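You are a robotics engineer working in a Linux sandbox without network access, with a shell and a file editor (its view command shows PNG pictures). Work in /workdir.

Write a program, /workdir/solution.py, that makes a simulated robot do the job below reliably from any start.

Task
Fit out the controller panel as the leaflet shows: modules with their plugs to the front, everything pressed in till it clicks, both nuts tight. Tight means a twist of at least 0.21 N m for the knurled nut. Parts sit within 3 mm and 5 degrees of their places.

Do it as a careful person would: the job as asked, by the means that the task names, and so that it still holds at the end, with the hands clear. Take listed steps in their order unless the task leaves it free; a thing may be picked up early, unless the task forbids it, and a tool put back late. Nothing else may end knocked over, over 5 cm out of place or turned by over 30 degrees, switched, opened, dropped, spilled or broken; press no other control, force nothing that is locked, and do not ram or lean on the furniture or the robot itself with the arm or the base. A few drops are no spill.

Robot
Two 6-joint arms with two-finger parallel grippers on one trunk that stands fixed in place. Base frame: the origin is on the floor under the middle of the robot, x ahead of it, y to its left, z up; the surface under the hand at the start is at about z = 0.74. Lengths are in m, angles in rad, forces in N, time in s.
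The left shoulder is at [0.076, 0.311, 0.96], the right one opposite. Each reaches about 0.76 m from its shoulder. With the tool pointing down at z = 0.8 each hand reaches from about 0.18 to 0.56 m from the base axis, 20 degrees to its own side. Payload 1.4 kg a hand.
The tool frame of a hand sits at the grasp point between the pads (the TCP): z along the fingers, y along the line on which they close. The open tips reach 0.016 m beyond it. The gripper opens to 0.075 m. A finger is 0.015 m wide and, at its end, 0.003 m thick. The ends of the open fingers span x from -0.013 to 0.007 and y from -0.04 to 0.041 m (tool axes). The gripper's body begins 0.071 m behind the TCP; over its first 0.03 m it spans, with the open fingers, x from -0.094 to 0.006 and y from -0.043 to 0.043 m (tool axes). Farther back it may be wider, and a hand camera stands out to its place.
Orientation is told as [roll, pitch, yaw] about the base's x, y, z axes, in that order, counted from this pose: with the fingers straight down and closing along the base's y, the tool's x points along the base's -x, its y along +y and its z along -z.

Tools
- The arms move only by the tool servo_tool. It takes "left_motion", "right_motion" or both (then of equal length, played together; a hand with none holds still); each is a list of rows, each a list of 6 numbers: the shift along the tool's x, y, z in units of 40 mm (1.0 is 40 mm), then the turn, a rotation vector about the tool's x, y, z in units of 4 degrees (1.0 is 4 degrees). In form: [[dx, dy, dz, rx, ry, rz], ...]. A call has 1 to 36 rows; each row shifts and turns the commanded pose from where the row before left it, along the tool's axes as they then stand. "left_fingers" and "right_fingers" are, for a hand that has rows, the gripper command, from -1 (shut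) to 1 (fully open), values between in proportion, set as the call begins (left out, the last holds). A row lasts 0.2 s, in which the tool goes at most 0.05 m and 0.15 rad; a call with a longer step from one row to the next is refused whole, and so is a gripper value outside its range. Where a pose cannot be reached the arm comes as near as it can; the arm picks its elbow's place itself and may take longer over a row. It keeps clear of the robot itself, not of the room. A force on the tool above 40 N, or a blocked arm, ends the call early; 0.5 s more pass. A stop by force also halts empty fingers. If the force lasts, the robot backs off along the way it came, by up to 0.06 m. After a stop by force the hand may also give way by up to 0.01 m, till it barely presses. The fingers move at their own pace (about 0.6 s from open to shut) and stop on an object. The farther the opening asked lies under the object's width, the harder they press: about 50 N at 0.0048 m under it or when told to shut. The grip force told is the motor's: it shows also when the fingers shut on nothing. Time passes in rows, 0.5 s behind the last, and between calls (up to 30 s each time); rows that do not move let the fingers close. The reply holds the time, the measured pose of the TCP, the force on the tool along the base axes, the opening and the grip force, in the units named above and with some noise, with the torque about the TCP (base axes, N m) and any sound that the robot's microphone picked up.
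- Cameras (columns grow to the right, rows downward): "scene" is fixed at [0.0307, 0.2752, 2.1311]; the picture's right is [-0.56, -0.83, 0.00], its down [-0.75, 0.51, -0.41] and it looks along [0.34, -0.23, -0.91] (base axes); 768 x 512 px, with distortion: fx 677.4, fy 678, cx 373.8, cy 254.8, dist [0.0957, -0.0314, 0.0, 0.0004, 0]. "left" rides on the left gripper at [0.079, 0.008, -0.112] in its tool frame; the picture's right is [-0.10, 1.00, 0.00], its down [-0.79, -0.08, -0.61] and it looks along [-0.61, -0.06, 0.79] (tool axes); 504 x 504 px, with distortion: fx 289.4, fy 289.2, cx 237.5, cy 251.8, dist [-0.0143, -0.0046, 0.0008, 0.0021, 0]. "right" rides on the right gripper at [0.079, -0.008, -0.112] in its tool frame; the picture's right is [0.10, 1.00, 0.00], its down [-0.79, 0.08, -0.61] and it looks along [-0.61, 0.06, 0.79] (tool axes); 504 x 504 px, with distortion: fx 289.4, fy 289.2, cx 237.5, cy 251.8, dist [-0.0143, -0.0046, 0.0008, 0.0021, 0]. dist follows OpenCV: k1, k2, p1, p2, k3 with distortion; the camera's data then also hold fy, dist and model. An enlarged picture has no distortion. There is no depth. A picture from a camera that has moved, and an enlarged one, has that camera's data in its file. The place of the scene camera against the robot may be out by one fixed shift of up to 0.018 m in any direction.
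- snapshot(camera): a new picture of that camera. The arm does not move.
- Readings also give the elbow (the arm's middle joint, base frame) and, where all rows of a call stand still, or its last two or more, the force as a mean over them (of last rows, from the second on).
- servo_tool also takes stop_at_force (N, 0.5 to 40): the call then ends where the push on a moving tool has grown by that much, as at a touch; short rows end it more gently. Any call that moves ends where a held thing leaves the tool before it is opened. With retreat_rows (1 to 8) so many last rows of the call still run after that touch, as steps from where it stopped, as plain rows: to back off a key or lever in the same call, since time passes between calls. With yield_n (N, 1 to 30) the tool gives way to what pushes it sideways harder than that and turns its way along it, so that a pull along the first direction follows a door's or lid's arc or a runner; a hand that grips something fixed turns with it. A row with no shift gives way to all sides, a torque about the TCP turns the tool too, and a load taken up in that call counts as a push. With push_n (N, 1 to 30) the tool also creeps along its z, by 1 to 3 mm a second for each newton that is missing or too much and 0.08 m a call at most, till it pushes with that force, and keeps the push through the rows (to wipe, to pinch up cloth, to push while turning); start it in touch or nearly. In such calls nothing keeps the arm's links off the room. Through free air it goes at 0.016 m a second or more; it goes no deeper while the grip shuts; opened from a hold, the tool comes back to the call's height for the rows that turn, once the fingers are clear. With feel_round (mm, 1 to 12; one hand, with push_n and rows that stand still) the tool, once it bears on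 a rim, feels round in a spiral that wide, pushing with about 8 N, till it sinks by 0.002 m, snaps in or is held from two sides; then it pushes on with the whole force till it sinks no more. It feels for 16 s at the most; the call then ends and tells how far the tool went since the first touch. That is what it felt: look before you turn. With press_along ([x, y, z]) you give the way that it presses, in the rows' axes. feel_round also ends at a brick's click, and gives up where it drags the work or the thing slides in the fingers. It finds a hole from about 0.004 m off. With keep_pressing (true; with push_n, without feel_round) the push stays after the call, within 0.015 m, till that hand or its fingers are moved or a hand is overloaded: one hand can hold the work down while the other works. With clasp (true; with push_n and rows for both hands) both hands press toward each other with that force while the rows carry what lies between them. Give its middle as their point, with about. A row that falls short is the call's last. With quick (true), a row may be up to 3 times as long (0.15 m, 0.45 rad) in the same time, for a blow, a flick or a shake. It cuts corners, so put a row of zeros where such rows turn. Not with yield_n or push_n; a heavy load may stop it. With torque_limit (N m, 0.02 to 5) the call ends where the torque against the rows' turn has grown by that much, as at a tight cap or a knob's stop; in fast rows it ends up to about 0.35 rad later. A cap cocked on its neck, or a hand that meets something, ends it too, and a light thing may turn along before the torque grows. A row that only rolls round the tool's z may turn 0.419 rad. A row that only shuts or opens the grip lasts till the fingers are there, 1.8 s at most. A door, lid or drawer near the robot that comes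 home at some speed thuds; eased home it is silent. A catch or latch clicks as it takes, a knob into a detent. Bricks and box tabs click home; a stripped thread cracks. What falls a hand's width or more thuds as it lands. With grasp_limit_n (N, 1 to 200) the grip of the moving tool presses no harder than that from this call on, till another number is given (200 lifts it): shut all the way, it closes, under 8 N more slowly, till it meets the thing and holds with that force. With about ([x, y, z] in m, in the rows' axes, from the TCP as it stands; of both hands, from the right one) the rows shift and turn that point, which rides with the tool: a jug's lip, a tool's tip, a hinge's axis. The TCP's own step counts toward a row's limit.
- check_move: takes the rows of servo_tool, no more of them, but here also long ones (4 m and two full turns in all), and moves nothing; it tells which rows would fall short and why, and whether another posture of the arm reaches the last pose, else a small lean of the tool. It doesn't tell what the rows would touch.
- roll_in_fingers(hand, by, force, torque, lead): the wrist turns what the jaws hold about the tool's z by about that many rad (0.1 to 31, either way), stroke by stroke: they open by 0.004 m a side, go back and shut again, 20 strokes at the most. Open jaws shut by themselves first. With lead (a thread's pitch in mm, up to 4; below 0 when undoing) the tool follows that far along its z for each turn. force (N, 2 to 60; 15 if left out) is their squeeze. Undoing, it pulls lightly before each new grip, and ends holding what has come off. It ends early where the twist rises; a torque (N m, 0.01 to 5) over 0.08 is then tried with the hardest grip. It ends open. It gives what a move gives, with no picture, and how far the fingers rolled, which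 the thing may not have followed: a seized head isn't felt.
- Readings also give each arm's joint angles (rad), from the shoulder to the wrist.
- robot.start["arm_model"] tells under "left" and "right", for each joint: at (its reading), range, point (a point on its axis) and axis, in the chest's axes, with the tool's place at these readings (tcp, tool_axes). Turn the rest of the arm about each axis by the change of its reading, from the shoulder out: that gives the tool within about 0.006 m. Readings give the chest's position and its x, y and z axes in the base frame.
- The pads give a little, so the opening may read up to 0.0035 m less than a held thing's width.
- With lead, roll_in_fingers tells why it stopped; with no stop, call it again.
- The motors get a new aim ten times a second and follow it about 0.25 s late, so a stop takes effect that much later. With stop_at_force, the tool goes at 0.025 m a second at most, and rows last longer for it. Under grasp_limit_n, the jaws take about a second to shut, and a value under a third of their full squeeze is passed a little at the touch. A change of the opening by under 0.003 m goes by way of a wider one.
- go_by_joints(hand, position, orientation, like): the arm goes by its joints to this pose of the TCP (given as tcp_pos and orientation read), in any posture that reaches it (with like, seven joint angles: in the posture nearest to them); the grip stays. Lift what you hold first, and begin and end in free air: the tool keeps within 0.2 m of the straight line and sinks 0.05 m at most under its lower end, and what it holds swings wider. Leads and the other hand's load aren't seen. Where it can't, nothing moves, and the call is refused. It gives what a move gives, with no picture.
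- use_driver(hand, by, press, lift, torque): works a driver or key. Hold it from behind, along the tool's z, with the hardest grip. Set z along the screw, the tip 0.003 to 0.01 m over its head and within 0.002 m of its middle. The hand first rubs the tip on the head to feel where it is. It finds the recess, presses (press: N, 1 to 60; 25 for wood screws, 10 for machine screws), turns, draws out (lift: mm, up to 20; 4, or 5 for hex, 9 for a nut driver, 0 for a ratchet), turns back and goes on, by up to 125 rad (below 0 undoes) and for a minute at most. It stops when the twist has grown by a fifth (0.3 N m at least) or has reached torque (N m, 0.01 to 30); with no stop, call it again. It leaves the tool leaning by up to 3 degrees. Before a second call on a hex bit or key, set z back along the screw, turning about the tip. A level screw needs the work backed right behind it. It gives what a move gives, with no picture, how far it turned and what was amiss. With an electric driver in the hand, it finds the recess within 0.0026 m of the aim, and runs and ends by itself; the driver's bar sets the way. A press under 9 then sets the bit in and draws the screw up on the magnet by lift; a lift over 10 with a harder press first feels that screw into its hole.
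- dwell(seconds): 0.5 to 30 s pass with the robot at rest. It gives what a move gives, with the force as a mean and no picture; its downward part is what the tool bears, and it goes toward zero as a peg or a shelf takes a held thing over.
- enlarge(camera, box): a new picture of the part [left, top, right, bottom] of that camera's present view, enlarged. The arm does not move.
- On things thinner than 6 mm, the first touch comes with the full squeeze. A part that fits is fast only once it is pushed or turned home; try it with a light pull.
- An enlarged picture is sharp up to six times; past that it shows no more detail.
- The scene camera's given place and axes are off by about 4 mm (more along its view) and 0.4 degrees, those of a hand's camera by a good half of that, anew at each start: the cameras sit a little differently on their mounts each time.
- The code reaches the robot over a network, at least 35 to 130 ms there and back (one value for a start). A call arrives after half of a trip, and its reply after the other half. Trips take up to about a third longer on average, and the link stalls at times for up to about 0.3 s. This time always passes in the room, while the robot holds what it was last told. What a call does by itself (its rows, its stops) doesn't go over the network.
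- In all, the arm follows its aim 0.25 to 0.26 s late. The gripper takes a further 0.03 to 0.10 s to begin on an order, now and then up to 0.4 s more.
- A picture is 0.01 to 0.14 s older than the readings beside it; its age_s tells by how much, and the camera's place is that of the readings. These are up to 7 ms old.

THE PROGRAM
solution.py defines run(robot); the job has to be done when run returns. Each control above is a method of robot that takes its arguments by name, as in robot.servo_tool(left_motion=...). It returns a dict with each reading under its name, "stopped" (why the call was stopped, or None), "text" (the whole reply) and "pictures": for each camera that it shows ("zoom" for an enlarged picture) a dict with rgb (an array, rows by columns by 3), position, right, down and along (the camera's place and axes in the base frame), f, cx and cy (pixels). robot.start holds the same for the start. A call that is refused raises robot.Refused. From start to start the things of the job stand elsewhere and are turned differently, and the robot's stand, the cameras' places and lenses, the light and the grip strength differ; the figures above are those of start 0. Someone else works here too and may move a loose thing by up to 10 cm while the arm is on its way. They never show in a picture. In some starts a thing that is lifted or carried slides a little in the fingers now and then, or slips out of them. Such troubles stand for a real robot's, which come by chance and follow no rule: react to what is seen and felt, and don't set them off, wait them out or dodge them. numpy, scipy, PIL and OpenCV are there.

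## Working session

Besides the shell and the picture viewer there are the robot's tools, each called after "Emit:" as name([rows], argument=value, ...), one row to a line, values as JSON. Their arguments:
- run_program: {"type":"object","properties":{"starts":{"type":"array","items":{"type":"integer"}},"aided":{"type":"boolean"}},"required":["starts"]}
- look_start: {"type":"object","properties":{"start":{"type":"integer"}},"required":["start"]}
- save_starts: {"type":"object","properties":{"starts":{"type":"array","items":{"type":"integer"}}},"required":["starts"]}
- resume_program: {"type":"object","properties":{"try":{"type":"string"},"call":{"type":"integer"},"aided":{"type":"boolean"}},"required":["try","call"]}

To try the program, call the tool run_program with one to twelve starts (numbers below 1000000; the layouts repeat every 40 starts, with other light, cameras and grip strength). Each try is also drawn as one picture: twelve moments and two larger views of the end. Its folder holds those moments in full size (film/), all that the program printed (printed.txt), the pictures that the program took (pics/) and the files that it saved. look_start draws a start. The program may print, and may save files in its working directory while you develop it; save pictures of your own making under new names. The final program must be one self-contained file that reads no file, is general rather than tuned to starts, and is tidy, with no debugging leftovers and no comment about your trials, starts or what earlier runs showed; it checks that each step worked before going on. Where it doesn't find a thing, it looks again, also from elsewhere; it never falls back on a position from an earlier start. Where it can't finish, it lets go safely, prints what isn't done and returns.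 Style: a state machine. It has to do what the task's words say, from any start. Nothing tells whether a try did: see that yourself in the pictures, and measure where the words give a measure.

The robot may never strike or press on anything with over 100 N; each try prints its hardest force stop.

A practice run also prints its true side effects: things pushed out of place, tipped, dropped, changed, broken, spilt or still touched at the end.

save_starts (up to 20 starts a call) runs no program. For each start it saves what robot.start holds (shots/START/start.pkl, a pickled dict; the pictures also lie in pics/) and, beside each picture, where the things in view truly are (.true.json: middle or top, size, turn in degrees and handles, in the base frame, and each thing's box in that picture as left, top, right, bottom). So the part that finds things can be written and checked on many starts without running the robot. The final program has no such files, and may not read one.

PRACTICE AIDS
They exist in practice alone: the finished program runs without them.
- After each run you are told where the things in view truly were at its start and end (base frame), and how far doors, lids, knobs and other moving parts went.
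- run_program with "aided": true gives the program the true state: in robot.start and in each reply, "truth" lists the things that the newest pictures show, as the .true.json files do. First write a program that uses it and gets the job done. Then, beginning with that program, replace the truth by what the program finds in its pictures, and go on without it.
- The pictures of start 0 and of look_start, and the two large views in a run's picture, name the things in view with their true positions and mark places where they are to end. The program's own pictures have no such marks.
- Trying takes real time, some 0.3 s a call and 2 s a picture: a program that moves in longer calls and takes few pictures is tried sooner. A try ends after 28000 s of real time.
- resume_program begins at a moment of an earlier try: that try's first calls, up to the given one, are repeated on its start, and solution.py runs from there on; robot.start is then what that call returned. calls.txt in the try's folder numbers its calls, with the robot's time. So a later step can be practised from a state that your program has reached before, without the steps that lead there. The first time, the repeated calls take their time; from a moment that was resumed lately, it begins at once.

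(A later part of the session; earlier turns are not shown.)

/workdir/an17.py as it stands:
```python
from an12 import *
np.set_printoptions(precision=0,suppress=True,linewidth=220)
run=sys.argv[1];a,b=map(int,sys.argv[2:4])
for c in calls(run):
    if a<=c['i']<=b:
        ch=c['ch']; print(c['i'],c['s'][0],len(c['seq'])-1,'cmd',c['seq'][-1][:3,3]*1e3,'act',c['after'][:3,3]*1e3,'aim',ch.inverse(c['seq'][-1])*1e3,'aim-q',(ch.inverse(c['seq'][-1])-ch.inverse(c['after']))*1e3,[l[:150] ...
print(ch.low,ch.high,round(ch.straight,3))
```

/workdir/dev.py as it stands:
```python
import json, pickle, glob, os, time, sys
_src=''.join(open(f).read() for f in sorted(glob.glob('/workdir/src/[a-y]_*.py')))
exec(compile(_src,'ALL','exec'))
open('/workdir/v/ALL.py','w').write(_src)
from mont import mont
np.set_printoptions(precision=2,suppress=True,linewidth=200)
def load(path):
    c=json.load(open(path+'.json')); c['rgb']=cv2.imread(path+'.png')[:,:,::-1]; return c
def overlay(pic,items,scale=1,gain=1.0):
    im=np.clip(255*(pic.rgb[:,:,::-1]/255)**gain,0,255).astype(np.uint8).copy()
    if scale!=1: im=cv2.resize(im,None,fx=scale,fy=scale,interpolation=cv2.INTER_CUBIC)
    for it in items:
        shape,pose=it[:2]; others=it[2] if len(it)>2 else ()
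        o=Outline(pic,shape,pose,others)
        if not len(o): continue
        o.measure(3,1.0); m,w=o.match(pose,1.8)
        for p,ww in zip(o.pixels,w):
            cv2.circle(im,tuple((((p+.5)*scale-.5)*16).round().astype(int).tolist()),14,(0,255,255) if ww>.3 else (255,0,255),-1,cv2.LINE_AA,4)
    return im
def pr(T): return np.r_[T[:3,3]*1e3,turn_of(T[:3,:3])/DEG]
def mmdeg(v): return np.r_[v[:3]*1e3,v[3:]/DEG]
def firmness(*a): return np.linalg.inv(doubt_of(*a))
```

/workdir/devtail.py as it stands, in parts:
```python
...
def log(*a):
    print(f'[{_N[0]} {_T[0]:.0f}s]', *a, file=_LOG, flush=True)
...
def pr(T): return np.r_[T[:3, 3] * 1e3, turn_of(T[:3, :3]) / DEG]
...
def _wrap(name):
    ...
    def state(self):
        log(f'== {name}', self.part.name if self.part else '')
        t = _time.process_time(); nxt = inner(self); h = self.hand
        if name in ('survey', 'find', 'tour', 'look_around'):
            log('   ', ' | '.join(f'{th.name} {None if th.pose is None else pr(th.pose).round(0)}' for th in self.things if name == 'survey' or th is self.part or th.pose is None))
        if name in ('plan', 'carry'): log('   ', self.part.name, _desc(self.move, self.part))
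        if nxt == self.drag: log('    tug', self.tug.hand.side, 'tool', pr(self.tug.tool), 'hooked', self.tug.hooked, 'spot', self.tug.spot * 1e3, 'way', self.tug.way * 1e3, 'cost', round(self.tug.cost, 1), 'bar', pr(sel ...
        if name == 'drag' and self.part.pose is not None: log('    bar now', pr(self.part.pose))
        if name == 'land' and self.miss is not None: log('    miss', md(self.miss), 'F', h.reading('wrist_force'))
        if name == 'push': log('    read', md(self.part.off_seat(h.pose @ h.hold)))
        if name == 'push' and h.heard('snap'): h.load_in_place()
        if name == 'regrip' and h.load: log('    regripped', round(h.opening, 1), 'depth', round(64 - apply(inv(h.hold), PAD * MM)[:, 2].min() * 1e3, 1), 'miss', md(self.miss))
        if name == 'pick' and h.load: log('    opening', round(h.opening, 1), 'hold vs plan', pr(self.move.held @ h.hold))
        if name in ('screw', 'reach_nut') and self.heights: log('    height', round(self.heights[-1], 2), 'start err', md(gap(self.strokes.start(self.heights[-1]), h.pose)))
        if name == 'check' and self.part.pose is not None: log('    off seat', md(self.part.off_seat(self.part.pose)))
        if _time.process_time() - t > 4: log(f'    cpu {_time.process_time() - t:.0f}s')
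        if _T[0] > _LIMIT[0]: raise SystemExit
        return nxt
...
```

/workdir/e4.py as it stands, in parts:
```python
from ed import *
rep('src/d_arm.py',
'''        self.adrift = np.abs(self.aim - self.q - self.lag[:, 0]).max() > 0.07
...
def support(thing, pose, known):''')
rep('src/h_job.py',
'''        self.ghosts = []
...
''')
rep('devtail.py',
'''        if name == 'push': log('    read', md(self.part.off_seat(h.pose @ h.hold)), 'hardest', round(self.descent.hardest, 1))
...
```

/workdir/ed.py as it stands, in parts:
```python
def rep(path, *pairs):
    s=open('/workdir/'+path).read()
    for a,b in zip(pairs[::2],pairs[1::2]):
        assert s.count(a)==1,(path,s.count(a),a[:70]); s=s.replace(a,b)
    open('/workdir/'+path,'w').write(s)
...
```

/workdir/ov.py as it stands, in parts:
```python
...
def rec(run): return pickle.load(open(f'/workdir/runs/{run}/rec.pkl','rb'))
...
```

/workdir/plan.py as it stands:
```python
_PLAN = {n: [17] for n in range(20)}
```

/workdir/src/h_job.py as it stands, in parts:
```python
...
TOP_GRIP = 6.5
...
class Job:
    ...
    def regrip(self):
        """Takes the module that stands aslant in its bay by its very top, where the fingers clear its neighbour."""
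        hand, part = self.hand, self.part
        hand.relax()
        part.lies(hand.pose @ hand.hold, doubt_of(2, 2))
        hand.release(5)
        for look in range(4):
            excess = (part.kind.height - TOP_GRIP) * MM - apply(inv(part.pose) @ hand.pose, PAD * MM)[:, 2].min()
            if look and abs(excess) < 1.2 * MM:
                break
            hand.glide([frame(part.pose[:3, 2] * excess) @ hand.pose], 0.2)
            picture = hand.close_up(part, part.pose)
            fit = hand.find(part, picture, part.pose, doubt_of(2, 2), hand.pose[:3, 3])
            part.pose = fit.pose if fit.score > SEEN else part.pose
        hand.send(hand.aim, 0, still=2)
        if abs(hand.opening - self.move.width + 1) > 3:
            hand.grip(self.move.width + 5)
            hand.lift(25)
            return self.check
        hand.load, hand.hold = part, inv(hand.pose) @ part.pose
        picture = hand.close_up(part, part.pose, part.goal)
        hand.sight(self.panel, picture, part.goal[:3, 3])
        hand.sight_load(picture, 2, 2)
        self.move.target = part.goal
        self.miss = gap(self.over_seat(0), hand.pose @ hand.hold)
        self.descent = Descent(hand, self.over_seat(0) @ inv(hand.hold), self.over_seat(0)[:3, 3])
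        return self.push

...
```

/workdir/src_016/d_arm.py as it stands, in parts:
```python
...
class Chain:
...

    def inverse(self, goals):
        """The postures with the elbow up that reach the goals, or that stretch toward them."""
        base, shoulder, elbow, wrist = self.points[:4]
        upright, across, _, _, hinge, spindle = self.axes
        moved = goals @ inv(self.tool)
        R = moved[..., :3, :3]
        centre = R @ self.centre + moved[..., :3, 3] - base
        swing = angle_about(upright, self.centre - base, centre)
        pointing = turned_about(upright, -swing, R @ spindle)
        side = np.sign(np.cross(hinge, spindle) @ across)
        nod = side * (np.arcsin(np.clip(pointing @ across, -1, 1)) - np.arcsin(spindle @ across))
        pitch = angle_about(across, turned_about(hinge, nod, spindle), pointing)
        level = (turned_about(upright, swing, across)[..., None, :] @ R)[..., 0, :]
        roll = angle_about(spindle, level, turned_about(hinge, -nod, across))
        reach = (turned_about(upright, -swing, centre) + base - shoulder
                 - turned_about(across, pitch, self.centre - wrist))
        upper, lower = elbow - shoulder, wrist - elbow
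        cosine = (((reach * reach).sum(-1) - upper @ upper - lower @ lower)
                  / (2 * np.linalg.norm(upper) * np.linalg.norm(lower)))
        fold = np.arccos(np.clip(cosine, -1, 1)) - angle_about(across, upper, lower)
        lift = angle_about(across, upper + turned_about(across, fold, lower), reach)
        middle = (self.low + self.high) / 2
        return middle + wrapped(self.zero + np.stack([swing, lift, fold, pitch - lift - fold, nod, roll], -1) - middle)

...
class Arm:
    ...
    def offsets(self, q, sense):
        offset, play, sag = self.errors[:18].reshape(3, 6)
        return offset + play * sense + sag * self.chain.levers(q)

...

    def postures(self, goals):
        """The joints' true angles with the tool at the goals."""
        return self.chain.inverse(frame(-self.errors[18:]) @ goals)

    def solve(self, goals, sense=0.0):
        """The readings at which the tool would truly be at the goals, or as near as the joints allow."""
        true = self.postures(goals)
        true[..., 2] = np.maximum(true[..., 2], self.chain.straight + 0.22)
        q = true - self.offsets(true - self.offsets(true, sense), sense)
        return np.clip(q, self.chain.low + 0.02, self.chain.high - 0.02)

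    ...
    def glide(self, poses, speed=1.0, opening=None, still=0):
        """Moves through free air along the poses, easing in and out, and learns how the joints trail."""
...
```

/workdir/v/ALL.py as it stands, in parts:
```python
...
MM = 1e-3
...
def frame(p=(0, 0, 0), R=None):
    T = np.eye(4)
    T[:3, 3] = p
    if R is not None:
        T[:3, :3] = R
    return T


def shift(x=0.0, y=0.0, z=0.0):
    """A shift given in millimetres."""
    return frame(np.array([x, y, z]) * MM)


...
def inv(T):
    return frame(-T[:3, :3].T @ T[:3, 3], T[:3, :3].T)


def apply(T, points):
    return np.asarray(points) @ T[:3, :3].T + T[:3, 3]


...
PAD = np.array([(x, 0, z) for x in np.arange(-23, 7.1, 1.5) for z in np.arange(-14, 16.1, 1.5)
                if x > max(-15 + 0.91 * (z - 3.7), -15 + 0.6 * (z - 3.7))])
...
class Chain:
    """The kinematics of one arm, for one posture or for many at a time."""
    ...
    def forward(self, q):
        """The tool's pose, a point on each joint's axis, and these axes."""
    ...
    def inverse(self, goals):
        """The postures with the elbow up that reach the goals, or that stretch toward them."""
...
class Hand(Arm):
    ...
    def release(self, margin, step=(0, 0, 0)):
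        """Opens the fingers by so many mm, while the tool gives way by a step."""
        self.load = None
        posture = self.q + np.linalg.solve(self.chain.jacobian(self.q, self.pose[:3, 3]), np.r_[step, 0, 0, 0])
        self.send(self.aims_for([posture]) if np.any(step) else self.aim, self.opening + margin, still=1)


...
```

```bash
cd /workdir; awk '/== regrip blue/{exit} {print}' runs/016_start13/log.txt | tail -32 | cut -c1-170; python ov.py 016_start13 74 75 76 77 s.5 n4; python an17.py 016_start13 147 158 | cut -c1-200
```

```text
[126 170s] == plan blue module
[126 170s]     blue module left lean 45 from -14 to 0 tip [ 1.  0. 50.] skew 0 seat dz 6 cost 4.6
[126 170s] == approach blue module
[129 176s]    fit#61 blue module 0.97/90 d [ 0.8 -1.6 -3.4  0.4  0.2 -0.7] prior [3.7 3.9 2.7 0.6 0.8 2.1] post [0.4 0.3 0.4 0.3 0.3 0.5] 0.0s
[129 176s] == pick blue module
[131 177s]    fit#62 blue module 0.94/179 d [ 0.4 -0.1 -0.4  0.1 -0.6  0. ] prior [2.4 2.8 1.1 0.5 0.5 0.7] post [0.2 0.2 0.2 0.1 0.2 0.2] 0.0s
[135 182s]    fit#63 blue module 0.81/174 d [-1.5  0.3 -0.8  0.4 -1.5  0.2] prior [2.9 1.  3.  1.  2.9 0.7] post [0.3 0.2 0.2 0.1 0.2 0.4] 0.0s
[135 182s]     opening 27.3 hold vs plan [ 2.1  0.7  3.1  0.7 -1.3  0.2]
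[135 182s] == carry blue module
[135 182s]     blue module left lean 44 to 0 tip [ 0. -0. 47.] skew 0 seat dz 6 cost 3.9
[135 182s] == hover blue module
[138 187s]    fit#64 blue module 0.79/80 d [ 0.4 -0.1 -0.8  0.4 -1.   0. ] prior [2.  0.6 2.  0.7 2.  0.7] post [0.8 0.2 0.4 0.3 0.7 0.6] 0.2s
[138 187s]    fit#65 panel 0.75/371 d [ 0.6 -1.1  1.6  0.4 -0.2  0.5] prior [3.5 4.1 3.3 0.6 0.6 0.6] post [0.2 0.1 0.1 0.1 0.1 0.2] 0.6s
[140 190s]    fit#66 panel 0.80/404 d [ 1.6 -5.3 -1.5 -0.3 -0.1 -0.2] prior [1.4 1.6 1.4 0.3 0.3 0.3] post [0.2 0.1 0.1 0.1 0.1 0.1] 0.6s
[140 190s]    fit#67 blue module 0.78/100 d [-0.1 -0.2  0.1  0.5  0.1  0.1] prior [1.  0.6 1.  0.7 1.  0.7] post [0.5 0.2 0.2 0.2 0.4 0.6] 0.2s
[140 190s] == land blue module
[142 194s]    fit#68 panel 0.89/498 d [ 1.4  3.2  1.3 -0.2  0.1 -0.5] prior [2.  2.  2.  0.6 0.6 0.6] post [0.1 0.  0.1 0.  0.  0. ] 0.7s
[142 194s]    fit#69 blue module 0.74/139 d [-0.7 -0.1  1.1  0.1  0.8  0. ] prior [1.  0.6 1.  0.7 1.  0.7] post [0.4 0.2 0.2 0.2 0.3 0.5] 0.2s
[142 194s]     in place [-3.5  1.5 10.3  6.3  0.7  1.5]
[142 194s]     miss [-3.5  1.5  0.3  0.3  0.6  1.6] F [ 7.1 -6.2  5.1]
[142 194s] == adjust blue module
[142 194s] == land blue module
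[144 198s]    fit#70 panel 0.77/505 d [-0.8  2.4 -0.5  0.1  0.2  0.2] prior [2.  2.  2.  0.6 0.6 0.6] post [0.1 0.  0.1 0.  0.1 0. ] 0.8s
[144 198s]    fit#71 blue module 0.70/122 d [ 0.3  0.  -0.1  0.1  0.   0. ] prior [1.  0.6 1.  0.7 1.  0.7] post [0.4 0.2 0.2 0.2 0.4 0.6] 0.2s
[144 198s]     in place [ 2.  -0.2  6.2  5.9  0.  -0.7]
[144 198s]     miss [ 2.  -0.2 -3.8 -0.1  0.  -0.7] F [ 4.6 -3.8  3.2]
[144 198s] == push blue module
[145 202s]     pressed l lean 44 asked 7.0 step [-0. -0. -4.] got [ 91.7 -71.    9.3] moved [-0.4  0.5 -1.5  0.  -0.1  0. ]
[146 202s]    fit#72 panel 0.86/493 d [-0.7  3.1 -1.5 -0.1  0.2 -0.5] prior [2.  2.  2.  0.6 0.6 0.6] post [0.1 0.  0.1 0.  0.1 0. ] 0.8s
[146 202s]    fit#73 blue module 0.72/124 d [ 0.  -0.  -0.   0.1  0.   0. ] prior [1.  0.6 1.  0.7 1.  0.7] post [0.4 0.2 0.2 0.2 0.4 0.6] 0.2s
[146 202s]     in place [ 1.6 -0.3  5.7  6.1  0.   0. ]
[146 202s]     read [ 0.9  2.8  4.2  6.   0.2 -0.5]
147 l 2 cmd [608. -11. 808.] act [612. -16. 823.] aim [ 606. 1251.  662.  591. 2032.  456.] aim-q [-2. 20.  4. 13.  5. 16.] []
148 l 2 cmd [608. -11. 808.] act [610. -15. 818.] aim [ 606. 1251.  662.  591. 2032.  456.] aim-q [-2. 14.  3.  5.  7. 14.] []
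149 l 5 cmd [605. -15. 818.] act [606. -15. 820.] aim [ 614. 1267.  583.  671. 2036.  465.] aim-q [ 2.  7. -8. 11.  6.  8.] []
151 l 6 cmd [600. -14. 812.] act [604. -16. 818.] aim [ 618. 1313.  500.  745. 2040.  474.] aim-q [  4.  32. -52.  50.  14.  14.] []
153 l 6 cmd [594. -10. 805.] act [597. -15. 810.] aim [ 619. 1344.  450.  809. 2044.  481.] aim-q [ -0.  20. -28.  37.  13.   2.] []
155 l 9 cmd [554.  15. 756.] act [559.   3. 769.] aim [ 625. 1415.  446.  967. 2049.  499.] aim-q [-8. 23. -2. 28. 13.  1.] []
157 l 3 cmd [554.  15. 756.] act [560.  -0. 769.] aim [ 625. 1415.  446.  967. 2049.  499.] aim-q [ -6.  -1.  50.   3.  25. -25.] []
158 l 2 cmd [554.  15. 756.] act [559.  -3. 770.] aim [ 625. 1415.  446.  967. 2049.  499.] aim-q [ -5.  10.  37.   7.  40. -42.] ['left hand out of reach, approached as far as the arm can: row 1 (row
[-3. -2.  0. -2.  0. -2.] [3. 2. 3. 2. 3. 2.] 0.24
```

View /workdir/v/a.png

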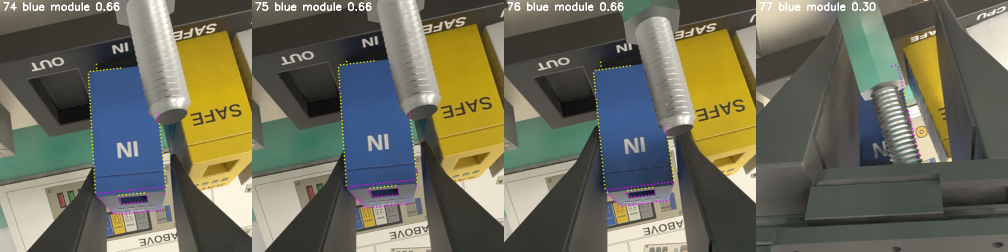

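```bash
cd /workdir; cat > an26.py <<'E'
from ov import *
R=rec('016_start13'); st=R['start']; ch=Chain(st['arm_model']['left'],frame(st['chest position']))
print('straight',ch.straight,'points',ch.points.round(3).tolist())
q=np.array([608,1237,659,586,2025,442])*1e-3
T,pts,_=ch.forward(q); print(pr(T),pts.round(3).tolist())
for d in ((0,0,10),(0,-1,10),(0,-2,20),(3,0,0)):
    print(d,((ch.inverse(shift(*d)@T))*1e3).round())
for i in (73,74,75,76):
    L=R['looks'][i]; P=L['pics'][0][1]; print(i,'part',pr(L['pose']),'cam',pr(P))
E
python an26.py
```

```text
straight 0.24004850953814305 points [[0.06, 0.3, 0.919], [0.077, 0.311, 0.96], [0.098, 0.324, 1.223], [0.311, 0.46, 1.227], [0.345, 0.481, 1.154], [0.311, 0.46, 1.118]]
[610.2  -14.72 817.4    0.55 135.3    3.83] [[0.06, 0.3, 0.919], [0.076, 0.288, 0.96], [0.281, 0.146, 1.046], [0.487, 0.002, 1.025], [0.55, -0.041, 0.991], [0.55, -0.022, 0.941]]
(0, 0, 10) [ 608. 1231.  632.  619. 2025.  442.]
(0, -1, 10) [ 609. 1237.  620.  626. 2026.  443.]
(0, -2, 20) [ 611. 1241.  572.  670. 2027.  444.]
(3, 0, 0) [ 605. 1261.  612.  608. 2023.  439.]
73 part [595.96   0.72 750.17   5.97   0.17  -0.14] cam [456.16  -2.1  841.75  84.88  68.3   69.57]
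74 part [597.56  -0.04 753.88   5.86   0.11   0.12] cam [451.9   -2.62 845.98  86.49  69.59  69.75]
75 part [597.66  -0.83 753.4    5.55  -0.04   0.02] cam [450.29  -3.06 845.7   87.38  69.99  69.36]
76 part [599.65  -0.47 753.32   5.01   0.82  -0.03] cam [444.2   -4.33 842.79  89.34  71.4   69.44]
```

```bash
cd /workdir; python - <<'E'
from ed import *
rep('src/d_arm.py','''    def inverse(self, goals):
        """The postures with the elbow up that reach the goals, or that stretch toward them."""''','''    def inverse(self, goals, least_bend=0.0):
        """The postures with the elbow up that reach the goals, or that stretch toward them."""''',
'''np.arccos(np.clip(cosine, -1, 1))''','''np.arccos(np.clip(cosine, -1, np.cos(least_bend)))''',
'''    def postures(self, goals):
        """The joints' true angles with the tool at the goals."""
        return self.chain.inverse(frame(-self.errors[18:]) @ goals)
''','''    def postures(self, goals, least_bend=0.0):
        """The joints' true angles with the tool at the goals."""
        return self.chain.inverse(frame(-self.errors[18:]) @ goals, least_bend)
''','''        true = self.postures(goals)
        true[..., 2] = np.maximum(true[..., 2], self.chain.straight + 0.22)
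''','''        true = self.postures(goals, max(0.05, 0.2 + self.offsets(self.q, 0.0)[2]))
''')
rep('src/h_job.py','''        hand.release(5)
        for look in range(4):
            excess = (part.kind.height - TOP_GRIP) * MM - apply(inv(part.pose) @ hand.pose, PAD * MM)[:, 2].min()
            if look and abs(excess) < 1.2 * MM:
                break
            hand.glide([frame(part.pose[:3, 2] * excess) @ hand.pose], 0.2)
''','''        goal = hand.pose
        hand.release(5)
        for look in range(4):
            excess, goal_excess = ((part.kind.height - TOP_GRIP) * MM - apply(inv(part.pose) @ pose, PAD * MM)[:, 2].min()
                                   for pose in (hand.pose, goal))
            if look and abs(excess) < 1.2 * MM:
                break
            hand.glide([frame(part.pose[:3, 2] * goal_excess) @ goal], 0.2)
''')
rep('devtail.py',"""        if name == 'drag' and""","""        if name in ('fitted', 'calibrate'): log('    errors', *[(a.side[0], (a.offsets(a.q, 0.) * 1e3).round(), (a.errors[18:] * 1e3).round()) for a in self.hands])
        if name == 'drag' and""")
E
python build.py starts.py plan.py devtail.py; timeout 500 python fake.py 2>&1 | tail -8
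```

```text
2719 lines
The panel is fitted out.
[229 238s]     errors ('l', array([-0., -0.,  0., -0., -0., -0.]), array([ 0.,  0., -0.])) ('r', array([ 0.,  0.,  0., -0., -0.,  0.]), array([ 0., -0., -0.]))
[229 238s] == choose tin bar
[229 238s] == finish tin bar
```

Emit:
run_program(starts=[4,10,12,17,18,19,1,2,3,6,9,15])

```text
start 4: the program ran to its end; ended at 334 s after 167 calls; force stops 1, the hardest at 40 N; side effects: none; picture: runs/017_start4/film.png
truly, at the start (base frame, m): hold-down bar middle [0.773, -0.217, 0.744], turned -97.0 degrees; power module middle [0.562, 0.242, 0.772], turned -58.0 degrees; processor module middle [0.671, 0.325, 0.772], turned -123.0 degrees; safety module middle [0.553, 0.399, 0.772], turned -89.0 degrees; input module middle [0.658, 0.233, 0.772], turned -81.0 degrees; output module middle [0.593, 0.325, 0.772], turned -121.0 degrees; terminal plug middle [0.48, 0.363, 0.754], turned -90.0 degrees; terminal plug middle [0.48, 0.287, 0.754], turned -90.0 degrees; terminal plug middle [0.48, 0.401, 0.754], turned -90.0 degrees; terminal plug middle [0.48, 0.325, 0.754], turned -90.0 degrees; terminal plug middle [0.48, 0.249, 0.754], turned -90.0 degrees; plug-in relay middle [0.436, -0.053, 0.76], turned -103.0 degrees; plug-in relay middle [0.426, -0.223, 0.76], turned -114.0 degrees; plug-in relay middle [0.51, -0.245, 0.76], turned -85.0 degrees; plug-in relay middle [0.454, -0.373, 0.76], turned -55.0 degrees; blade fuse middle [0.565, -0.225, 0.759], turned -90.0 degrees
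truly, at the end (base frame, m): hold-down bar middle [0.527, 0.08, 0.798], turned -90.0 degrees; power module middle [0.562, 0.242, 0.772], turned -58.0 degrees; processor module middle [0.671, 0.325, 0.772], turned -123.0 degrees; safety module middle [0.553, 0.399, 0.772], turned -89.0 degrees; input module middle [0.658, 0.233, 0.772], turned -81.0 degrees; output module middle [0.593, 0.325, 0.772], turned -121.0 degrees; terminal plug middle [0.48, 0.363, 0.754], turned -90.0 degrees; terminal plug middle [0.48, 0.287, 0.754], turned -90.0 degrees; terminal plug middle [0.48, 0.401, 0.754], turned -90.0 degrees; terminal plug middle [0.48, 0.325, 0.754], turned -90.0 degrees; terminal plug middle [0.48, 0.249, 0.754], turned -90.0 degrees; plug-in relay middle [0.436, -0.053, 0.76], turned -103.0 degrees; plug-in relay middle [0.426, -0.223, 0.76], turned -114.0 degrees; plug-in relay middle [0.51, -0.245, 0.76], turned -85.0 degrees; plug-in relay middle [0.454, -0.373, 0.76], turned -55.0 degrees; blade fuse middle [0.565, -0.225, 0.759], turned -90.0 degrees
drag: stopped in row 11 (right hand): the force on the tool passed its limit at 40 N (the readings are from after the stop); the commanded pose is now the measured one
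The panel is fitted out.

start 10: the program ran to its end; ended at 137 s after 77 calls; force stops 0; side effects: none; picture: runs/017_start10/film.png
truly, at the start (base frame, m): hold-down bar middle [0.697, -0.254, 0.749], turned -83.0 degrees; power module middle [0.55, 0.241, 0.772], turned -108.0 degrees; processor module middle [0.69, 0.374, 0.772], turned -77.0 degrees; safety module middle [0.564, 0.387, 0.772], turned -82.0 degrees; input module middle [0.69, 0.257, 0.772], turned -69.0 degrees; output module middle [0.539, 0.323, 0.772], turned -111.0 degrees; terminal plug middle [0.48, 0.363, 0.754], turned -90.0 degrees; terminal plug middle [0.48, 0.287, 0.754], turned -90.0 degrees; terminal plug middle [0.48, 0.401, 0.754], turned -90.0 degrees; terminal plug middle [0.48, 0.325, 0.754], turned -90.0 degrees; terminal plug middle [0.48, 0.249, 0.754], turned -90.0 degrees; plug-in relay middle [0.427, -0.157, 0.76], turned -90.0 degrees; plug-in relay middle [0.387, -0.112, 0.76], turned -77.0 degrees; plug-in relay middle [0.413, -0.295, 0.76], turned -79.0 degrees; plug-in relay middle [0.46, -0.331, 0.76], turned -96.0 degrees; blade fuse middle [0.565, -0.225, 0.759], turned -90.0 degrees
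truly, at the end (base frame, m): hold-down bar middle [0.527, 0.08, 0.799], turned -90.0 degrees; power module middle [0.55, 0.241, 0.772], turned -108.0 degrees; processor module middle [0.69, 0.374, 0.772], turned -77.0 degrees; safety module middle [0.564, 0.387, 0.772], turned -82.0 degrees; input module middle [0.69, 0.257, 0.772], turned -69.0 degrees; output module middle [0.539, 0.323, 0.772], turned -111.0 degrees; terminal plug middle [0.48, 0.363, 0.754], turned -90.0 degrees; terminal plug middle [0.48, 0.287, 0.754], turned -90.0 degrees; terminal plug middle [0.48, 0.401, 0.754], turned -90.0 degrees; terminal plug middle [0.48, 0.325, 0.754], turned -90.0 degrees; terminal plug middle [0.48, 0.249, 0.754], turned -90.0 degrees; plug-in relay middle [0.427, -0.157, 0.76], turned -90.0 degrees; plug-in relay middle [0.387, -0.112, 0.76], turned -77.0 degrees; plug-in relay middle [0.413, -0.295, 0.76], turned -79.0 degrees; plug-in relay middle [0.46, -0.331, 0.76], turned -96.0 degrees; blade fuse middle [0.565, -0.225, 0.759], turned -90.0 degrees
The panel is fitted out.

start 12: the program ran to its end; ended at 104 s after 51 calls; force stops 0; side effects: none; picture: runs/017_start12/film.png
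truly, at the start (base frame, m): hold-down bar middle [0.67, -0.152, 0.751], turned -111.0 degrees; power module middle [0.547, 0.236, 0.772], turned -107.0 degrees; processor module middle [0.731, 0.318, 0.772], turned -107.0 degrees; safety module middle [0.637, 0.38, 0.772], turned -94.0 degrees; input module middle [0.703, 0.252, 0.772], turned -84.0 degrees; output module middle [0.626, 0.22, 0.772], turned -92.0 degrees; terminal plug middle [0.48, 0.363, 0.754], turned -90.0 degrees; terminal plug middle [0.48, 0.287, 0.754], turned -90.0 degrees; terminal plug middle [0.48, 0.401, 0.754], turned -90.0 degrees; terminal plug middle [0.48, 0.325, 0.754], turned -90.0 degrees; terminal plug middle [0.48, 0.249, 0.754], turned -90.0 degrees; plug-in relay middle [0.437, -0.136, 0.76], turned -130.0 degrees; plug-in relay middle [0.499, -0.224, 0.76], turned -79.0 degrees; plug-in relay middle [0.373, -0.238, 0.76], turned -102.0 degrees; plug-in relay middle [0.492, -0.361, 0.76], turned -83.0 degrees; blade fuse middle [0.565, -0.225, 0.759], turned -90.0 degrees
truly, at the end (base frame, m): hold-down bar middle [0.526, 0.081, 0.798], turned -90.0 degrees; power module middle [0.547, 0.236, 0.772], turned -107.0 degrees; processor module middle [0.731, 0.318, 0.772], turned -107.0 degrees; safety module middle [0.637, 0.38, 0.772], turned -94.0 degrees; input module middle [0.703, 0.252, 0.772], turned -84.0 degrees; output module middle [0.626, 0.22, 0.772], turned -92.0 degrees; terminal plug middle [0.48, 0.363, 0.754], turned -90.0 degrees; terminal plug middle [0.48, 0.287, 0.754], turned -90.0 degrees; terminal plug middle [0.48, 0.401, 0.754], turned -90.0 degrees; terminal plug middle [0.48, 0.325, 0.754], turned -90.0 degrees; terminal plug middle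 [0.48, 0.249, 0.754], turned -90.0 degrees; plug-in relay middle [0.437, -0.136, 0.76], turned -130.0 degrees; plug-in relay middle [0.499, -0.224, 0.76], turned -79.0 degrees; plug-in relay middle [0.373, -0.238, 0.76], turned -102.0 degrees; plug-in relay middle [0.492, -0.361, 0.76], turned -83.0 degrees; blade fuse middle [0.565, -0.225, 0.759], turned -90.0 degrees
The panel is fitted out.

start 17: the program ran to its end; ended at 156 s after 83 calls; force stops 0; side effects: none; picture: runs/017_start17/film.png
truly, at the start (base frame, m): hold-down bar middle [0.692, -0.277, 0.749], turned -101.0 degrees; power module middle [0.574, 0.262, 0.772], turned -84.0 degrees; processor module middle [0.658, 0.337, 0.772], turned -91.0 degrees; safety module middle [0.668, 0.404, 0.772], turned -114.0 degrees; input module middle [0.654, 0.287, 0.772], turned -97.0 degrees; output module middle [0.546, 0.331, 0.772], turned -79.0 degrees; terminal plug middle [0.48, 0.363, 0.754], turned -90.0 degrees; terminal plug middle [0.48, 0.287, 0.754], turned -90.0 degrees; terminal plug middle [0.48, 0.401, 0.754], turned -90.0 degrees; terminal plug middle [0.48, 0.325, 0.754], turned -90.0 degrees; terminal plug middle [0.48, 0.249, 0.754], turned -90.0 degrees; plug-in relay middle [0.426, -0.102, 0.76], turned -68.0 degrees; plug-in relay middle [0.481, -0.234, 0.76], turned -66.0 degrees; plug-in relay middle [0.449, -0.172, 0.76], turned -53.0 degrees; plug-in relay middle [0.353, -0.233, 0.76], turned -49.0 degrees; blade fuse middle [0.565, -0.225, 0.759], turned -90.0 degrees
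truly, at the end (base frame, m): hold-down bar middle [0.526, 0.08, 0.798], turned -90.0 degrees; power module middle [0.574, 0.262, 0.772], turned -84.0 degrees; processor module middle [0.658, 0.337, 0.772], turned -91.0 degrees; safety module middle [0.668, 0.404, 0.772], turned -114.0 degrees; input module middle [0.654, 0.287, 0.772], turned -97.0 degrees; output module middle [0.546, 0.331, 0.772], turned -79.0 degrees; terminal plug middle [0.48, 0.363, 0.754], turned -90.0 degrees; terminal plug middle [0.48, 0.287, 0.754], turned -90.0 degrees; terminal plug middle [0.48, 0.401, 0.754], turned -90.0 degrees; terminal plug middle [0.48, 0.325, 0.754], turned -90.0 degrees; terminal plug middle [0.48, 0.249, 0.754], turned -90.0 degrees; plug-in relay middle [0.426, -0.102, 0.76], turned -68.0 degrees; plug-in relay middle [0.481, -0.234, 0.76], turned -66.0 degrees; plug-in relay middle [0.449, -0.172, 0.76], turned -53.0 degrees; plug-in relay middle [0.353, -0.233, 0.76], turned -49.0 degrees; blade fuse middle [0.565, -0.225, 0.759], turned -90.0 degrees
The panel is fitted out.

start 18: the program ran to its end; ended at 136 s after 74 calls; force stops 0; side effects: none; picture: runs/017_start18/film.png
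truly, at the start (base frame, m): hold-down bar middle [0.712, -0.25, 0.744], turned -99.0 degrees; power module middle [0.556, 0.237, 0.772], turned -98.0 degrees; processor module middle [0.669, 0.319, 0.772], turned -90.0 degrees; safety module middle [0.573, 0.404, 0.772], turned -116.0 degrees; input module middle [0.638, 0.242, 0.772], turned -95.0 degrees; output module middle [0.589, 0.345, 0.772], turned -88.0 degrees; terminal plug middle [0.48, 0.363, 0.754], turned -90.0 degrees; terminal plug middle [0.48, 0.287, 0.754], turned -90.0 degrees; terminal plug middle [0.48, 0.401, 0.754], turned -90.0 degrees; terminal plug middle [0.48, 0.325, 0.754], turned -90.0 degrees; terminal plug middle [0.48, 0.249, 0.754], turned -90.0 degrees; plug-in relay middle [0.446, -0.067, 0.76], turned -87.0 degrees; plug-in relay middle [0.476, -0.165, 0.76], turned -60.0 degrees; plug-in relay middle [0.415, -0.234, 0.76], turned -80.0 degrees; plug-in relay middle [0.5, -0.334, 0.76], turned -98.0 degrees; blade fuse middle [0.565, -0.225, 0.759], turned -90.0 degrees
truly, at the end (base frame, m): hold-down bar middle [0.527, 0.08, 0.798], turned -90.0 degrees; power module middle [0.556, 0.237, 0.772], turned -98.0 degrees; processor module middle [0.669, 0.319, 0.772], turned -90.0 degrees; safety module middle [0.573, 0.404, 0.772], turned -116.0 degrees; input module middle [0.638, 0.242, 0.772], turned -95.0 degrees; output module middle [0.589, 0.345, 0.772], turned -88.0 degrees; terminal plug middle [0.48, 0.363, 0.754], turned -90.0 degrees; terminal plug middle [0.48, 0.287, 0.754], turned -90.0 degrees; terminal plug middle [0.48, 0.401, 0.754], turned -90.0 degrees; terminal plug middle [0.48, 0.325, 0.754], turned -90.0 degrees; terminal plug middle [0.48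, 0.249, 0.754], turned -90.0 degrees; plug-in relay middle [0.446, -0.067, 0.76], turned -87.0 degrees; plug-in relay middle [0.476, -0.165, 0.76], turned -60.0 degrees; plug-in relay middle [0.415, -0.234, 0.76], turned -80.0 degrees; plug-in relay middle [0.5, -0.334, 0.76], turned -98.0 degrees; blade fuse middle [0.565, -0.225, 0.759], turned -90.0 degrees
The panel is fitted out.

start 19: the program ran to its end; ended at 140 s after 80 calls; force stops 0; side effects: none; picture: runs/017_start19/film.png
truly, at the start (base frame, m): hold-down bar middle [0.708, -0.222, 0.744], turned -94.0 degrees; power module middle [0.551, 0.241, 0.772], turned -89.0 degrees; processor module middle [0.653, 0.38, 0.772], turned -97.0 degrees; safety module middle [0.694, 0.311, 0.772], turned -72.0 degrees; input module middle [0.657, 0.248, 0.772], turned -68.0 degrees; output module middle [0.592, 0.32, 0.772], turned -92.0 degrees; terminal plug middle [0.48, 0.363, 0.754], turned -90.0 degrees; terminal plug middle [0.48, 0.287, 0.754], turned -90.0 degrees; terminal plug middle [0.48, 0.401, 0.754], turned -90.0 degrees; terminal plug middle [0.48, 0.325, 0.754], turned -90.0 degrees; terminal plug middle [0.48, 0.249, 0.754], turned -90.0 degrees; plug-in relay middle [0.353, -0.053, 0.76], turned -97.0 degrees; plug-in relay middle [0.465, -0.209, 0.76], turned -131.0 degrees; plug-in relay middle [0.408, -0.284, 0.76], turned -109.0 degrees; plug-in relay middle [0.396, -0.332, 0.76], turned -84.0 degrees; blade fuse middle [0.565, -0.225, 0.759], turned -90.0 degrees
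truly, at the end (base frame, m): hold-down bar middle [0.527, 0.08, 0.798], turned -90.0 degrees; power module middle [0.551, 0.241, 0.772], turned -89.0 degrees; processor module middle [0.653, 0.38, 0.772], turned -97.0 degrees; safety module middle [0.694, 0.311, 0.772], turned -72.0 degrees; input module middle [0.657, 0.248, 0.772], turned -68.0 degrees; output module middle [0.592, 0.32, 0.772], turned -92.0 degrees; terminal plug middle [0.48, 0.363, 0.754], turned -90.0 degrees; terminal plug middle [0.48, 0.287, 0.754], turned -90.0 degrees; terminal plug middle [0.48, 0.401, 0.754], turned -90.0 degrees; terminal plug middle [0.48, 0.325, 0.754], turned -90.0 degrees; terminal plug middle [0.48, 0.249, 0.754], turned -90.0 degrees; plug-in relay middle [0.353, -0.053, 0.76], turned -97.0 degrees; plug-in relay middle [0.465, -0.209, 0.76], turned -131.0 degrees; plug-in relay middle [0.408, -0.284, 0.76], turned -109.0 degrees; plug-in relay middle [0.396, -0.332, 0.76], turned -84.0 degrees; blade fuse middle [0.565, -0.225, 0.759], turned -90.0 degrees
The panel is fitted out.

start 1: the program ran to its end; ended at 135 s after 73 calls; force stops 0; side effects: none; picture: runs/017_start1/film.png
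truly, at the start (base frame, m): hold-down bar middle [0.671, -0.246, 0.751], turned -128.0 degrees; power module middle [0.563, 0.234, 0.772], turned -113.0 degrees; processor module middle [0.645, 0.38, 0.772], turned -77.0 degrees; safety module middle [0.564, 0.386, 0.772], turned -81.0 degrees; input module middle [0.665, 0.291, 0.772], turned -71.0 degrees; output module middle [0.672, 0.228, 0.772], turned -113.0 degrees; terminal plug middle [0.48, 0.363, 0.754], turned -90.0 degrees; terminal plug middle [0.48, 0.401, 0.754], turned -90.0 degrees; terminal plug middle [0.48, 0.325, 0.754], turned -90.0 degrees; plug-in relay middle [0.458, -0.147, 0.76], turned -67.0 degrees; plug-in relay middle [0.361, -0.141, 0.76], turned -77.0 degrees; plug-in relay middle [0.43, -0.321, 0.76], turned -114.0 degrees; plug-in relay middle [0.508, -0.332, 0.76], turned -48.0 degrees; blade fuse middle [0.565, -0.225, 0.759], turned -90.0 degrees; blade fuse middle [0.565, -0.263, 0.759], turned -90.0 degrees; blade fuse middle [0.565, -0.187, 0.759], turned -90.0 degrees
truly, at the end (base frame, m): hold-down bar middle [0.526, 0.082, 0.798], turned 90.0 degrees; power module middle [0.563, 0.234, 0.772], turned -113.0 degrees; processor module middle [0.645, 0.38, 0.772], turned -77.0 degrees; safety module middle [0.564, 0.386, 0.772], turned -81.0 degrees; input module middle [0.665, 0.291, 0.772], turned -71.0 degrees; output module middle [0.672, 0.228, 0.772], turned -113.0 degrees; terminal plug middle [0.48, 0.363, 0.754], turned -90.0 degrees; terminal plug middle [0.48, 0.287, 0.754], turned -90.0 degrees; terminal plug middle [0.48, 0.401, 0.754], turned -90.0 degrees; terminal plug middle [0.48, 0.325, 0.754], turned -90.0 degrees; terminal plug middle [0.48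, 0.249, 0.754], turned -90.0 degrees; plug-in relay middle [0.458, -0.147, 0.76], turned -67.0 degrees; plug-in relay middle [0.361, -0.141, 0.76], turned -77.0 degrees; plug-in relay middle [0.43, -0.321, 0.76], turned -114.0 degrees; plug-in relay middle [0.508, -0.332, 0.76], turned -48.0 degrees; blade fuse middle [0.565, -0.225, 0.759], turned -90.0 degrees
The panel is fitted out.

start 2: the program ran to its end; ended at 90 s after 52 calls; force stops 0; side effects: none; picture: runs/017_start2/film.png
truly, at the start (base frame, m): hold-down bar middle [0.669, -0.234, 0.754], turned -87.0 degrees; power module middle [0.577, 0.242, 0.772], turned -72.0 degrees; processor module middle [0.744, 0.321, 0.772], turned -55.0 degrees; safety module middle [0.582, 0.425, 0.772], turned -124.0 degrees; input module middle [0.653, 0.306, 0.772], turned -99.0 degrees; output module middle [0.566, 0.333, 0.772], turned -100.0 degrees; terminal plug middle [0.48, 0.363, 0.754], turned -90.0 degrees; terminal plug middle [0.48, 0.287, 0.754], turned -90.0 degrees; terminal plug middle [0.48, 0.401, 0.754], turned -90.0 degrees; terminal plug middle [0.48, 0.325, 0.754], turned -90.0 degrees; terminal plug middle [0.48, 0.249, 0.754], turned -90.0 degrees; plug-in relay middle [0.386, -0.144, 0.76], turned -97.0 degrees; plug-in relay middle [0.498, -0.247, 0.76], turned -85.0 degrees; plug-in relay middle [0.486, -0.295, 0.76], turned -64.0 degrees; plug-in relay middle [0.371, -0.24, 0.76], turned -54.0 degrees; blade fuse middle [0.565, -0.225, 0.759], turned -90.0 degrees
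truly, at the end (base frame, m): hold-down bar middle [0.526, 0.08, 0.798], turned -90.0 degrees; power module middle [0.577, 0.242, 0.772], turned -72.0 degrees; processor module middle [0.744, 0.321, 0.772], turned -55.0 degrees; safety module middle [0.582, 0.425, 0.772], turned -124.0 degrees; input module middle [0.653, 0.306, 0.772], turned -99.0 degrees; output module middle [0.566, 0.333, 0.772], turned -100.0 degrees; terminal plug middle [0.48, 0.363, 0.754], turned -90.0 degrees; terminal plug middle [0.48, 0.287, 0.754], turned -90.0 degrees; terminal plug middle [0.48, 0.401, 0.754], turned -90.0 degrees; terminal plug middle [0.48, 0.325, 0.754], turned -90.0 degrees; terminal plug middle [0.48, 0.249, 0.754], turned -90.0 degrees; plug-in relay middle [0.386, -0.144, 0.76], turned -97.0 degrees; plug-in relay middle [0.498, -0.247, 0.76], turned -85.0 degrees; plug-in relay middle [0.486, -0.295, 0.76], turned -64.0 degrees; plug-in relay middle [0.371, -0.24, 0.76], turned -54.0 degrees; blade fuse middle [0.565, -0.225, 0.759], turned -90.0 degrees
The panel is fitted out.

start 3: the program ran to its end; ended at 157 s after 91 calls; force stops 0; side effects: none; picture: runs/017_start3/film.png
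truly, at the start (base frame, m): hold-down bar middle [0.678, -0.272, 0.754], turned -79.0 degrees; power module middle [0.587, 0.26, 0.772], turned -81.0 degrees; processor module middle [0.763, 0.285, 0.772], turned -108.0 degrees; safety module middle [0.645, 0.348, 0.772], turned -90.0 degrees; input module middle [0.679, 0.294, 0.772], turned -73.0 degrees; output module middle [0.558, 0.344, 0.772], turned -89.0 degrees; terminal plug middle [0.48, 0.363, 0.754], turned -90.0 degrees; terminal plug middle [0.48, 0.287, 0.754], turned -90.0 degrees; terminal plug middle [0.48, 0.401, 0.754], turned -90.0 degrees; terminal plug middle [0.48, 0.325, 0.754], turned -90.0 degrees; terminal plug middle [0.48, 0.249, 0.754], turned -90.0 degrees; plug-in relay middle [0.447, -0.119, 0.76], turned -132.0 degrees; plug-in relay middle [0.414, -0.23, 0.76], turned -100.0 degrees; plug-in relay middle [0.493, -0.257, 0.76], turned -119.0 degrees; plug-in relay middle [0.491, -0.367, 0.76], turned -49.0 degrees; blade fuse middle [0.565, -0.225, 0.759], turned -90.0 degrees
truly, at the end (base frame, m): hold-down bar middle [0.526, 0.082, 0.798], turned -90.0 degrees; power module middle [0.587, 0.26, 0.772], turned -81.0 degrees; processor module middle [0.763, 0.285, 0.772], turned -108.0 degrees; safety module middle [0.645, 0.348, 0.772], turned -90.0 degrees; input module middle [0.679, 0.294, 0.772], turned -73.0 degrees; output module middle [0.558, 0.344, 0.772], turned -89.0 degrees; terminal plug middle [0.48, 0.363, 0.754], turned -90.0 degrees; terminal plug middle [0.48, 0.287, 0.754], turned -90.0 degrees; terminal plug middle [0.48, 0.401, 0.754], turned -90.0 degrees; terminal plug middle [0.48, 0.325, 0.754], turned -90.0 degrees; terminal plug middle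 [0.48, 0.249, 0.754], turned -90.0 degrees; plug-in relay middle [0.447, -0.119, 0.76], turned -132.0 degrees; plug-in relay middle [0.414, -0.23, 0.76], turned -100.0 degrees; plug-in relay middle [0.493, -0.257, 0.76], turned -119.0 degrees; plug-in relay middle [0.491, -0.367, 0.76], turned -49.0 degrees; blade fuse middle [0.565, -0.225, 0.759], turned -90.0 degrees
let_go: the arm was held up
The panel is fitted out.

start 6: the program ran to its end; ended at 120 s after 60 calls; force stops 0; side effects: none; picture: runs/017_start6/film.png
truly, at the start (base frame, m): hold-down bar middle [0.643, -0.232, 0.754], turned -91.0 degrees; power module middle [0.559, 0.252, 0.772], turned -83.0 degrees; processor module middle [0.68, 0.372, 0.772], turned -87.0 degrees; safety module middle [0.574, 0.392, 0.772], turned -82.0 degrees; input module middle [0.687, 0.291, 0.772], turned -82.0 degrees; output module middle [0.586, 0.326, 0.772], turned -79.0 degrees; terminal plug middle [0.48, 0.363, 0.754], turned -90.0 degrees; terminal plug middle [0.48, 0.287, 0.754], turned -90.0 degrees; terminal plug middle [0.48, 0.401, 0.754], turned -90.0 degrees; terminal plug middle [0.48, 0.325, 0.754], turned -90.0 degrees; terminal plug middle [0.48, 0.249, 0.754], turned -90.0 degrees; plug-in relay middle [0.367, -0.109, 0.76], turned -88.0 degrees; plug-in relay middle [0.517, -0.166, 0.76], turned -79.0 degrees; plug-in relay middle [0.479, -0.241, 0.76], turned -89.0 degrees; plug-in relay middle [0.473, -0.347, 0.76], turned -92.0 degrees; blade fuse middle [0.565, -0.225, 0.759], turned -90.0 degrees
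truly, at the end (base frame, m): hold-down bar middle [0.527, 0.08, 0.798], turned -90.0 degrees; power module middle [0.559, 0.252, 0.772], turned -83.0 degrees; processor module middle [0.68, 0.372, 0.772], turned -87.0 degrees; safety module middle [0.574, 0.392, 0.772], turned -82.0 degrees; input module middle [0.687, 0.291, 0.772], turned -82.0 degrees; output module middle [0.586, 0.326, 0.772], turned -79.0 degrees; terminal plug middle [0.48, 0.363, 0.754], turned -90.0 degrees; terminal plug middle [0.48, 0.287, 0.754], turned -90.0 degrees; terminal plug middle [0.48, 0.401, 0.754], turned -90.0 degrees; terminal plug middle [0.48, 0.325, 0.754], turned -90.0 degrees; terminal plug middle [0.48, 0.249, 0.754], turned -90.0 degrees; plug-in relay middle [0.367, -0.109, 0.76], turned -88.0 degrees; plug-in relay middle [0.517, -0.166, 0.76], turned -79.0 degrees; plug-in relay middle [0.479, -0.241, 0.76], turned -89.0 degrees; plug-in relay middle [0.473, -0.347, 0.76], turned -92.0 degrees; blade fuse middle [0.565, -0.225, 0.759], turned -90.0 degrees
The panel is fitted out.

start 9: the program ran to its end; ended at 157 s after 89 calls; force stops 1, the hardest at 40 N; side effects: none; picture: runs/017_start9/film.png
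truly, at the start (base frame, m): hold-down bar middle [0.663, -0.273, 0.754], turned -94.0 degrees; power module middle [0.581, 0.237, 0.772], turned -83.0 degrees; processor module middle [0.784, 0.317, 0.772], turned -116.0 degrees; safety module middle [0.644, 0.416, 0.772], turned -47.0 degrees; input module middle [0.745, 0.241, 0.772], turned -117.0 degrees; output module middle [0.561, 0.343, 0.772], turned -101.0 degrees; terminal plug middle [0.48, 0.363, 0.754], turned -90.0 degrees; terminal plug middle [0.48, 0.287, 0.754], turned -90.0 degrees; terminal plug middle [0.48, 0.401, 0.754], turned -90.0 degrees; terminal plug middle [0.48, 0.325, 0.754], turned -90.0 degrees; terminal plug middle [0.48, 0.249, 0.754], turned -90.0 degrees; plug-in relay middle [0.436, -0.117, 0.76], turned -108.0 degrees; plug-in relay middle [0.507, -0.221, 0.76], turned -70.0 degrees; plug-in relay middle [0.441, -0.302, 0.76], turned -83.0 degrees; plug-in relay middle [0.589, -0.386, 0.76], turned -113.0 degrees; blade fuse middle [0.565, -0.225, 0.759], turned -90.0 degrees
truly, at the end (base frame, m): hold-down bar middle [0.527, 0.081, 0.798], turned -90.0 degrees; power module middle [0.581, 0.237, 0.772], turned -83.0 degrees; processor module middle [0.784, 0.317, 0.772], turned -116.0 degrees; safety module middle [0.644, 0.416, 0.772], turned -47.0 degrees; input module middle [0.745, 0.241, 0.772], turned -117.0 degrees; output module middle [0.561, 0.343, 0.772], turned -101.0 degrees; terminal plug middle [0.48, 0.363, 0.754], turned -90.0 degrees; terminal plug middle [0.48, 0.287, 0.754], turned -90.0 degrees; terminal plug middle [0.48, 0.401, 0.754], turned -90.0 degrees; terminal plug middle [0.48, 0.325, 0.754], turned -90.0 degrees; terminal plug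 middle [0.48, 0.249, 0.754], turned -90.0 degrees; plug-in relay middle [0.436, -0.117, 0.76], turned -108.0 degrees; plug-in relay middle [0.507, -0.221, 0.76], turned -70.0 degrees; plug-in relay middle [0.441, -0.302, 0.76], turned -83.0 degrees; plug-in relay middle [0.589, -0.386, 0.76], turned -113.0 degrees; blade fuse middle [0.565, -0.225, 0.759], turned -90.0 degrees
drag: stopped in row 10 (right hand): the force on the tool passed its limit at 40 N (the readings are from after the stop); the commanded pose is now the measured one
The panel is fitted out.

start 15: the program ran to its end; ended at 121 s after 78 calls; force stops 0; side effects: none; picture: runs/017_start15/film.png
truly, at the start (base frame, m): hold-down bar middle [0.66, -0.249, 0.754], turned -90.0 degrees; power module middle [0.56, 0.255, 0.772], turned -76.0 degrees; processor module middle [0.649, 0.323, 0.772], turned -113.0 degrees; safety module middle [0.636, 0.406, 0.772], turned -112.0 degrees; input module middle [0.66, 0.249, 0.772], turned -99.0 degrees; output module middle [0.564, 0.331, 0.772], turned -99.0 degrees; terminal plug middle [0.48, 0.363, 0.754], turned -90.0 degrees; terminal plug middle [0.48, 0.287, 0.754], turned -90.0 degrees; terminal plug middle [0.48, 0.401, 0.754], turned -90.0 degrees; terminal plug middle [0.48, 0.325, 0.754], turned -90.0 degrees; terminal plug middle [0.48, 0.249, 0.754], turned -90.0 degrees; plug-in relay middle [0.433, -0.129, 0.76], turned -69.0 degrees; plug-in relay middle [0.378, -0.213, 0.76], turned -65.0 degrees; plug-in relay middle [0.485, -0.221, 0.76], turned -105.0 degrees; plug-in relay middle [0.62, -0.376, 0.76], turned -46.0 degrees; blade fuse middle [0.565, -0.225, 0.759], turned -90.0 degrees
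truly, at the end (base frame, m): hold-down bar middle [0.527, 0.081, 0.798], turned -90.0 degrees; power module middle [0.56, 0.255, 0.772], turned -76.0 degrees; processor module middle [0.649, 0.323, 0.772], turned -113.0 degrees; safety module middle [0.636, 0.406, 0.772], turned -112.0 degrees; input module middle [0.66, 0.249, 0.772], turned -99.0 degrees; output module middle [0.564, 0.331, 0.772], turned -99.0 degrees; terminal plug middle [0.48, 0.363, 0.754], turned -90.0 degrees; terminal plug middle [0.48, 0.287, 0.754], turned -90.0 degrees; terminal plug middle [0.48, 0.401, 0.754], turned -90.0 degrees; terminal plug middle [0.48, 0.325, 0.754], turned -90.0 degrees; terminal plug middle [0.48, 0.249, 0.754], turned -90.0 degrees; plug-in relay middle [0.433, -0.129, 0.76], turned -69.0 degrees; plug-in relay middle [0.378, -0.213, 0.76], turned -65.0 degrees; plug-in relay middle [0.485, -0.221, 0.76], turned -105.0 degrees; plug-in relay middle [0.62, -0.376, 0.76], turned -46.0 degrees; blade fuse middle [0.565, -0.225, 0.759], turned -90.0 degrees
The panel is fitted out.
```

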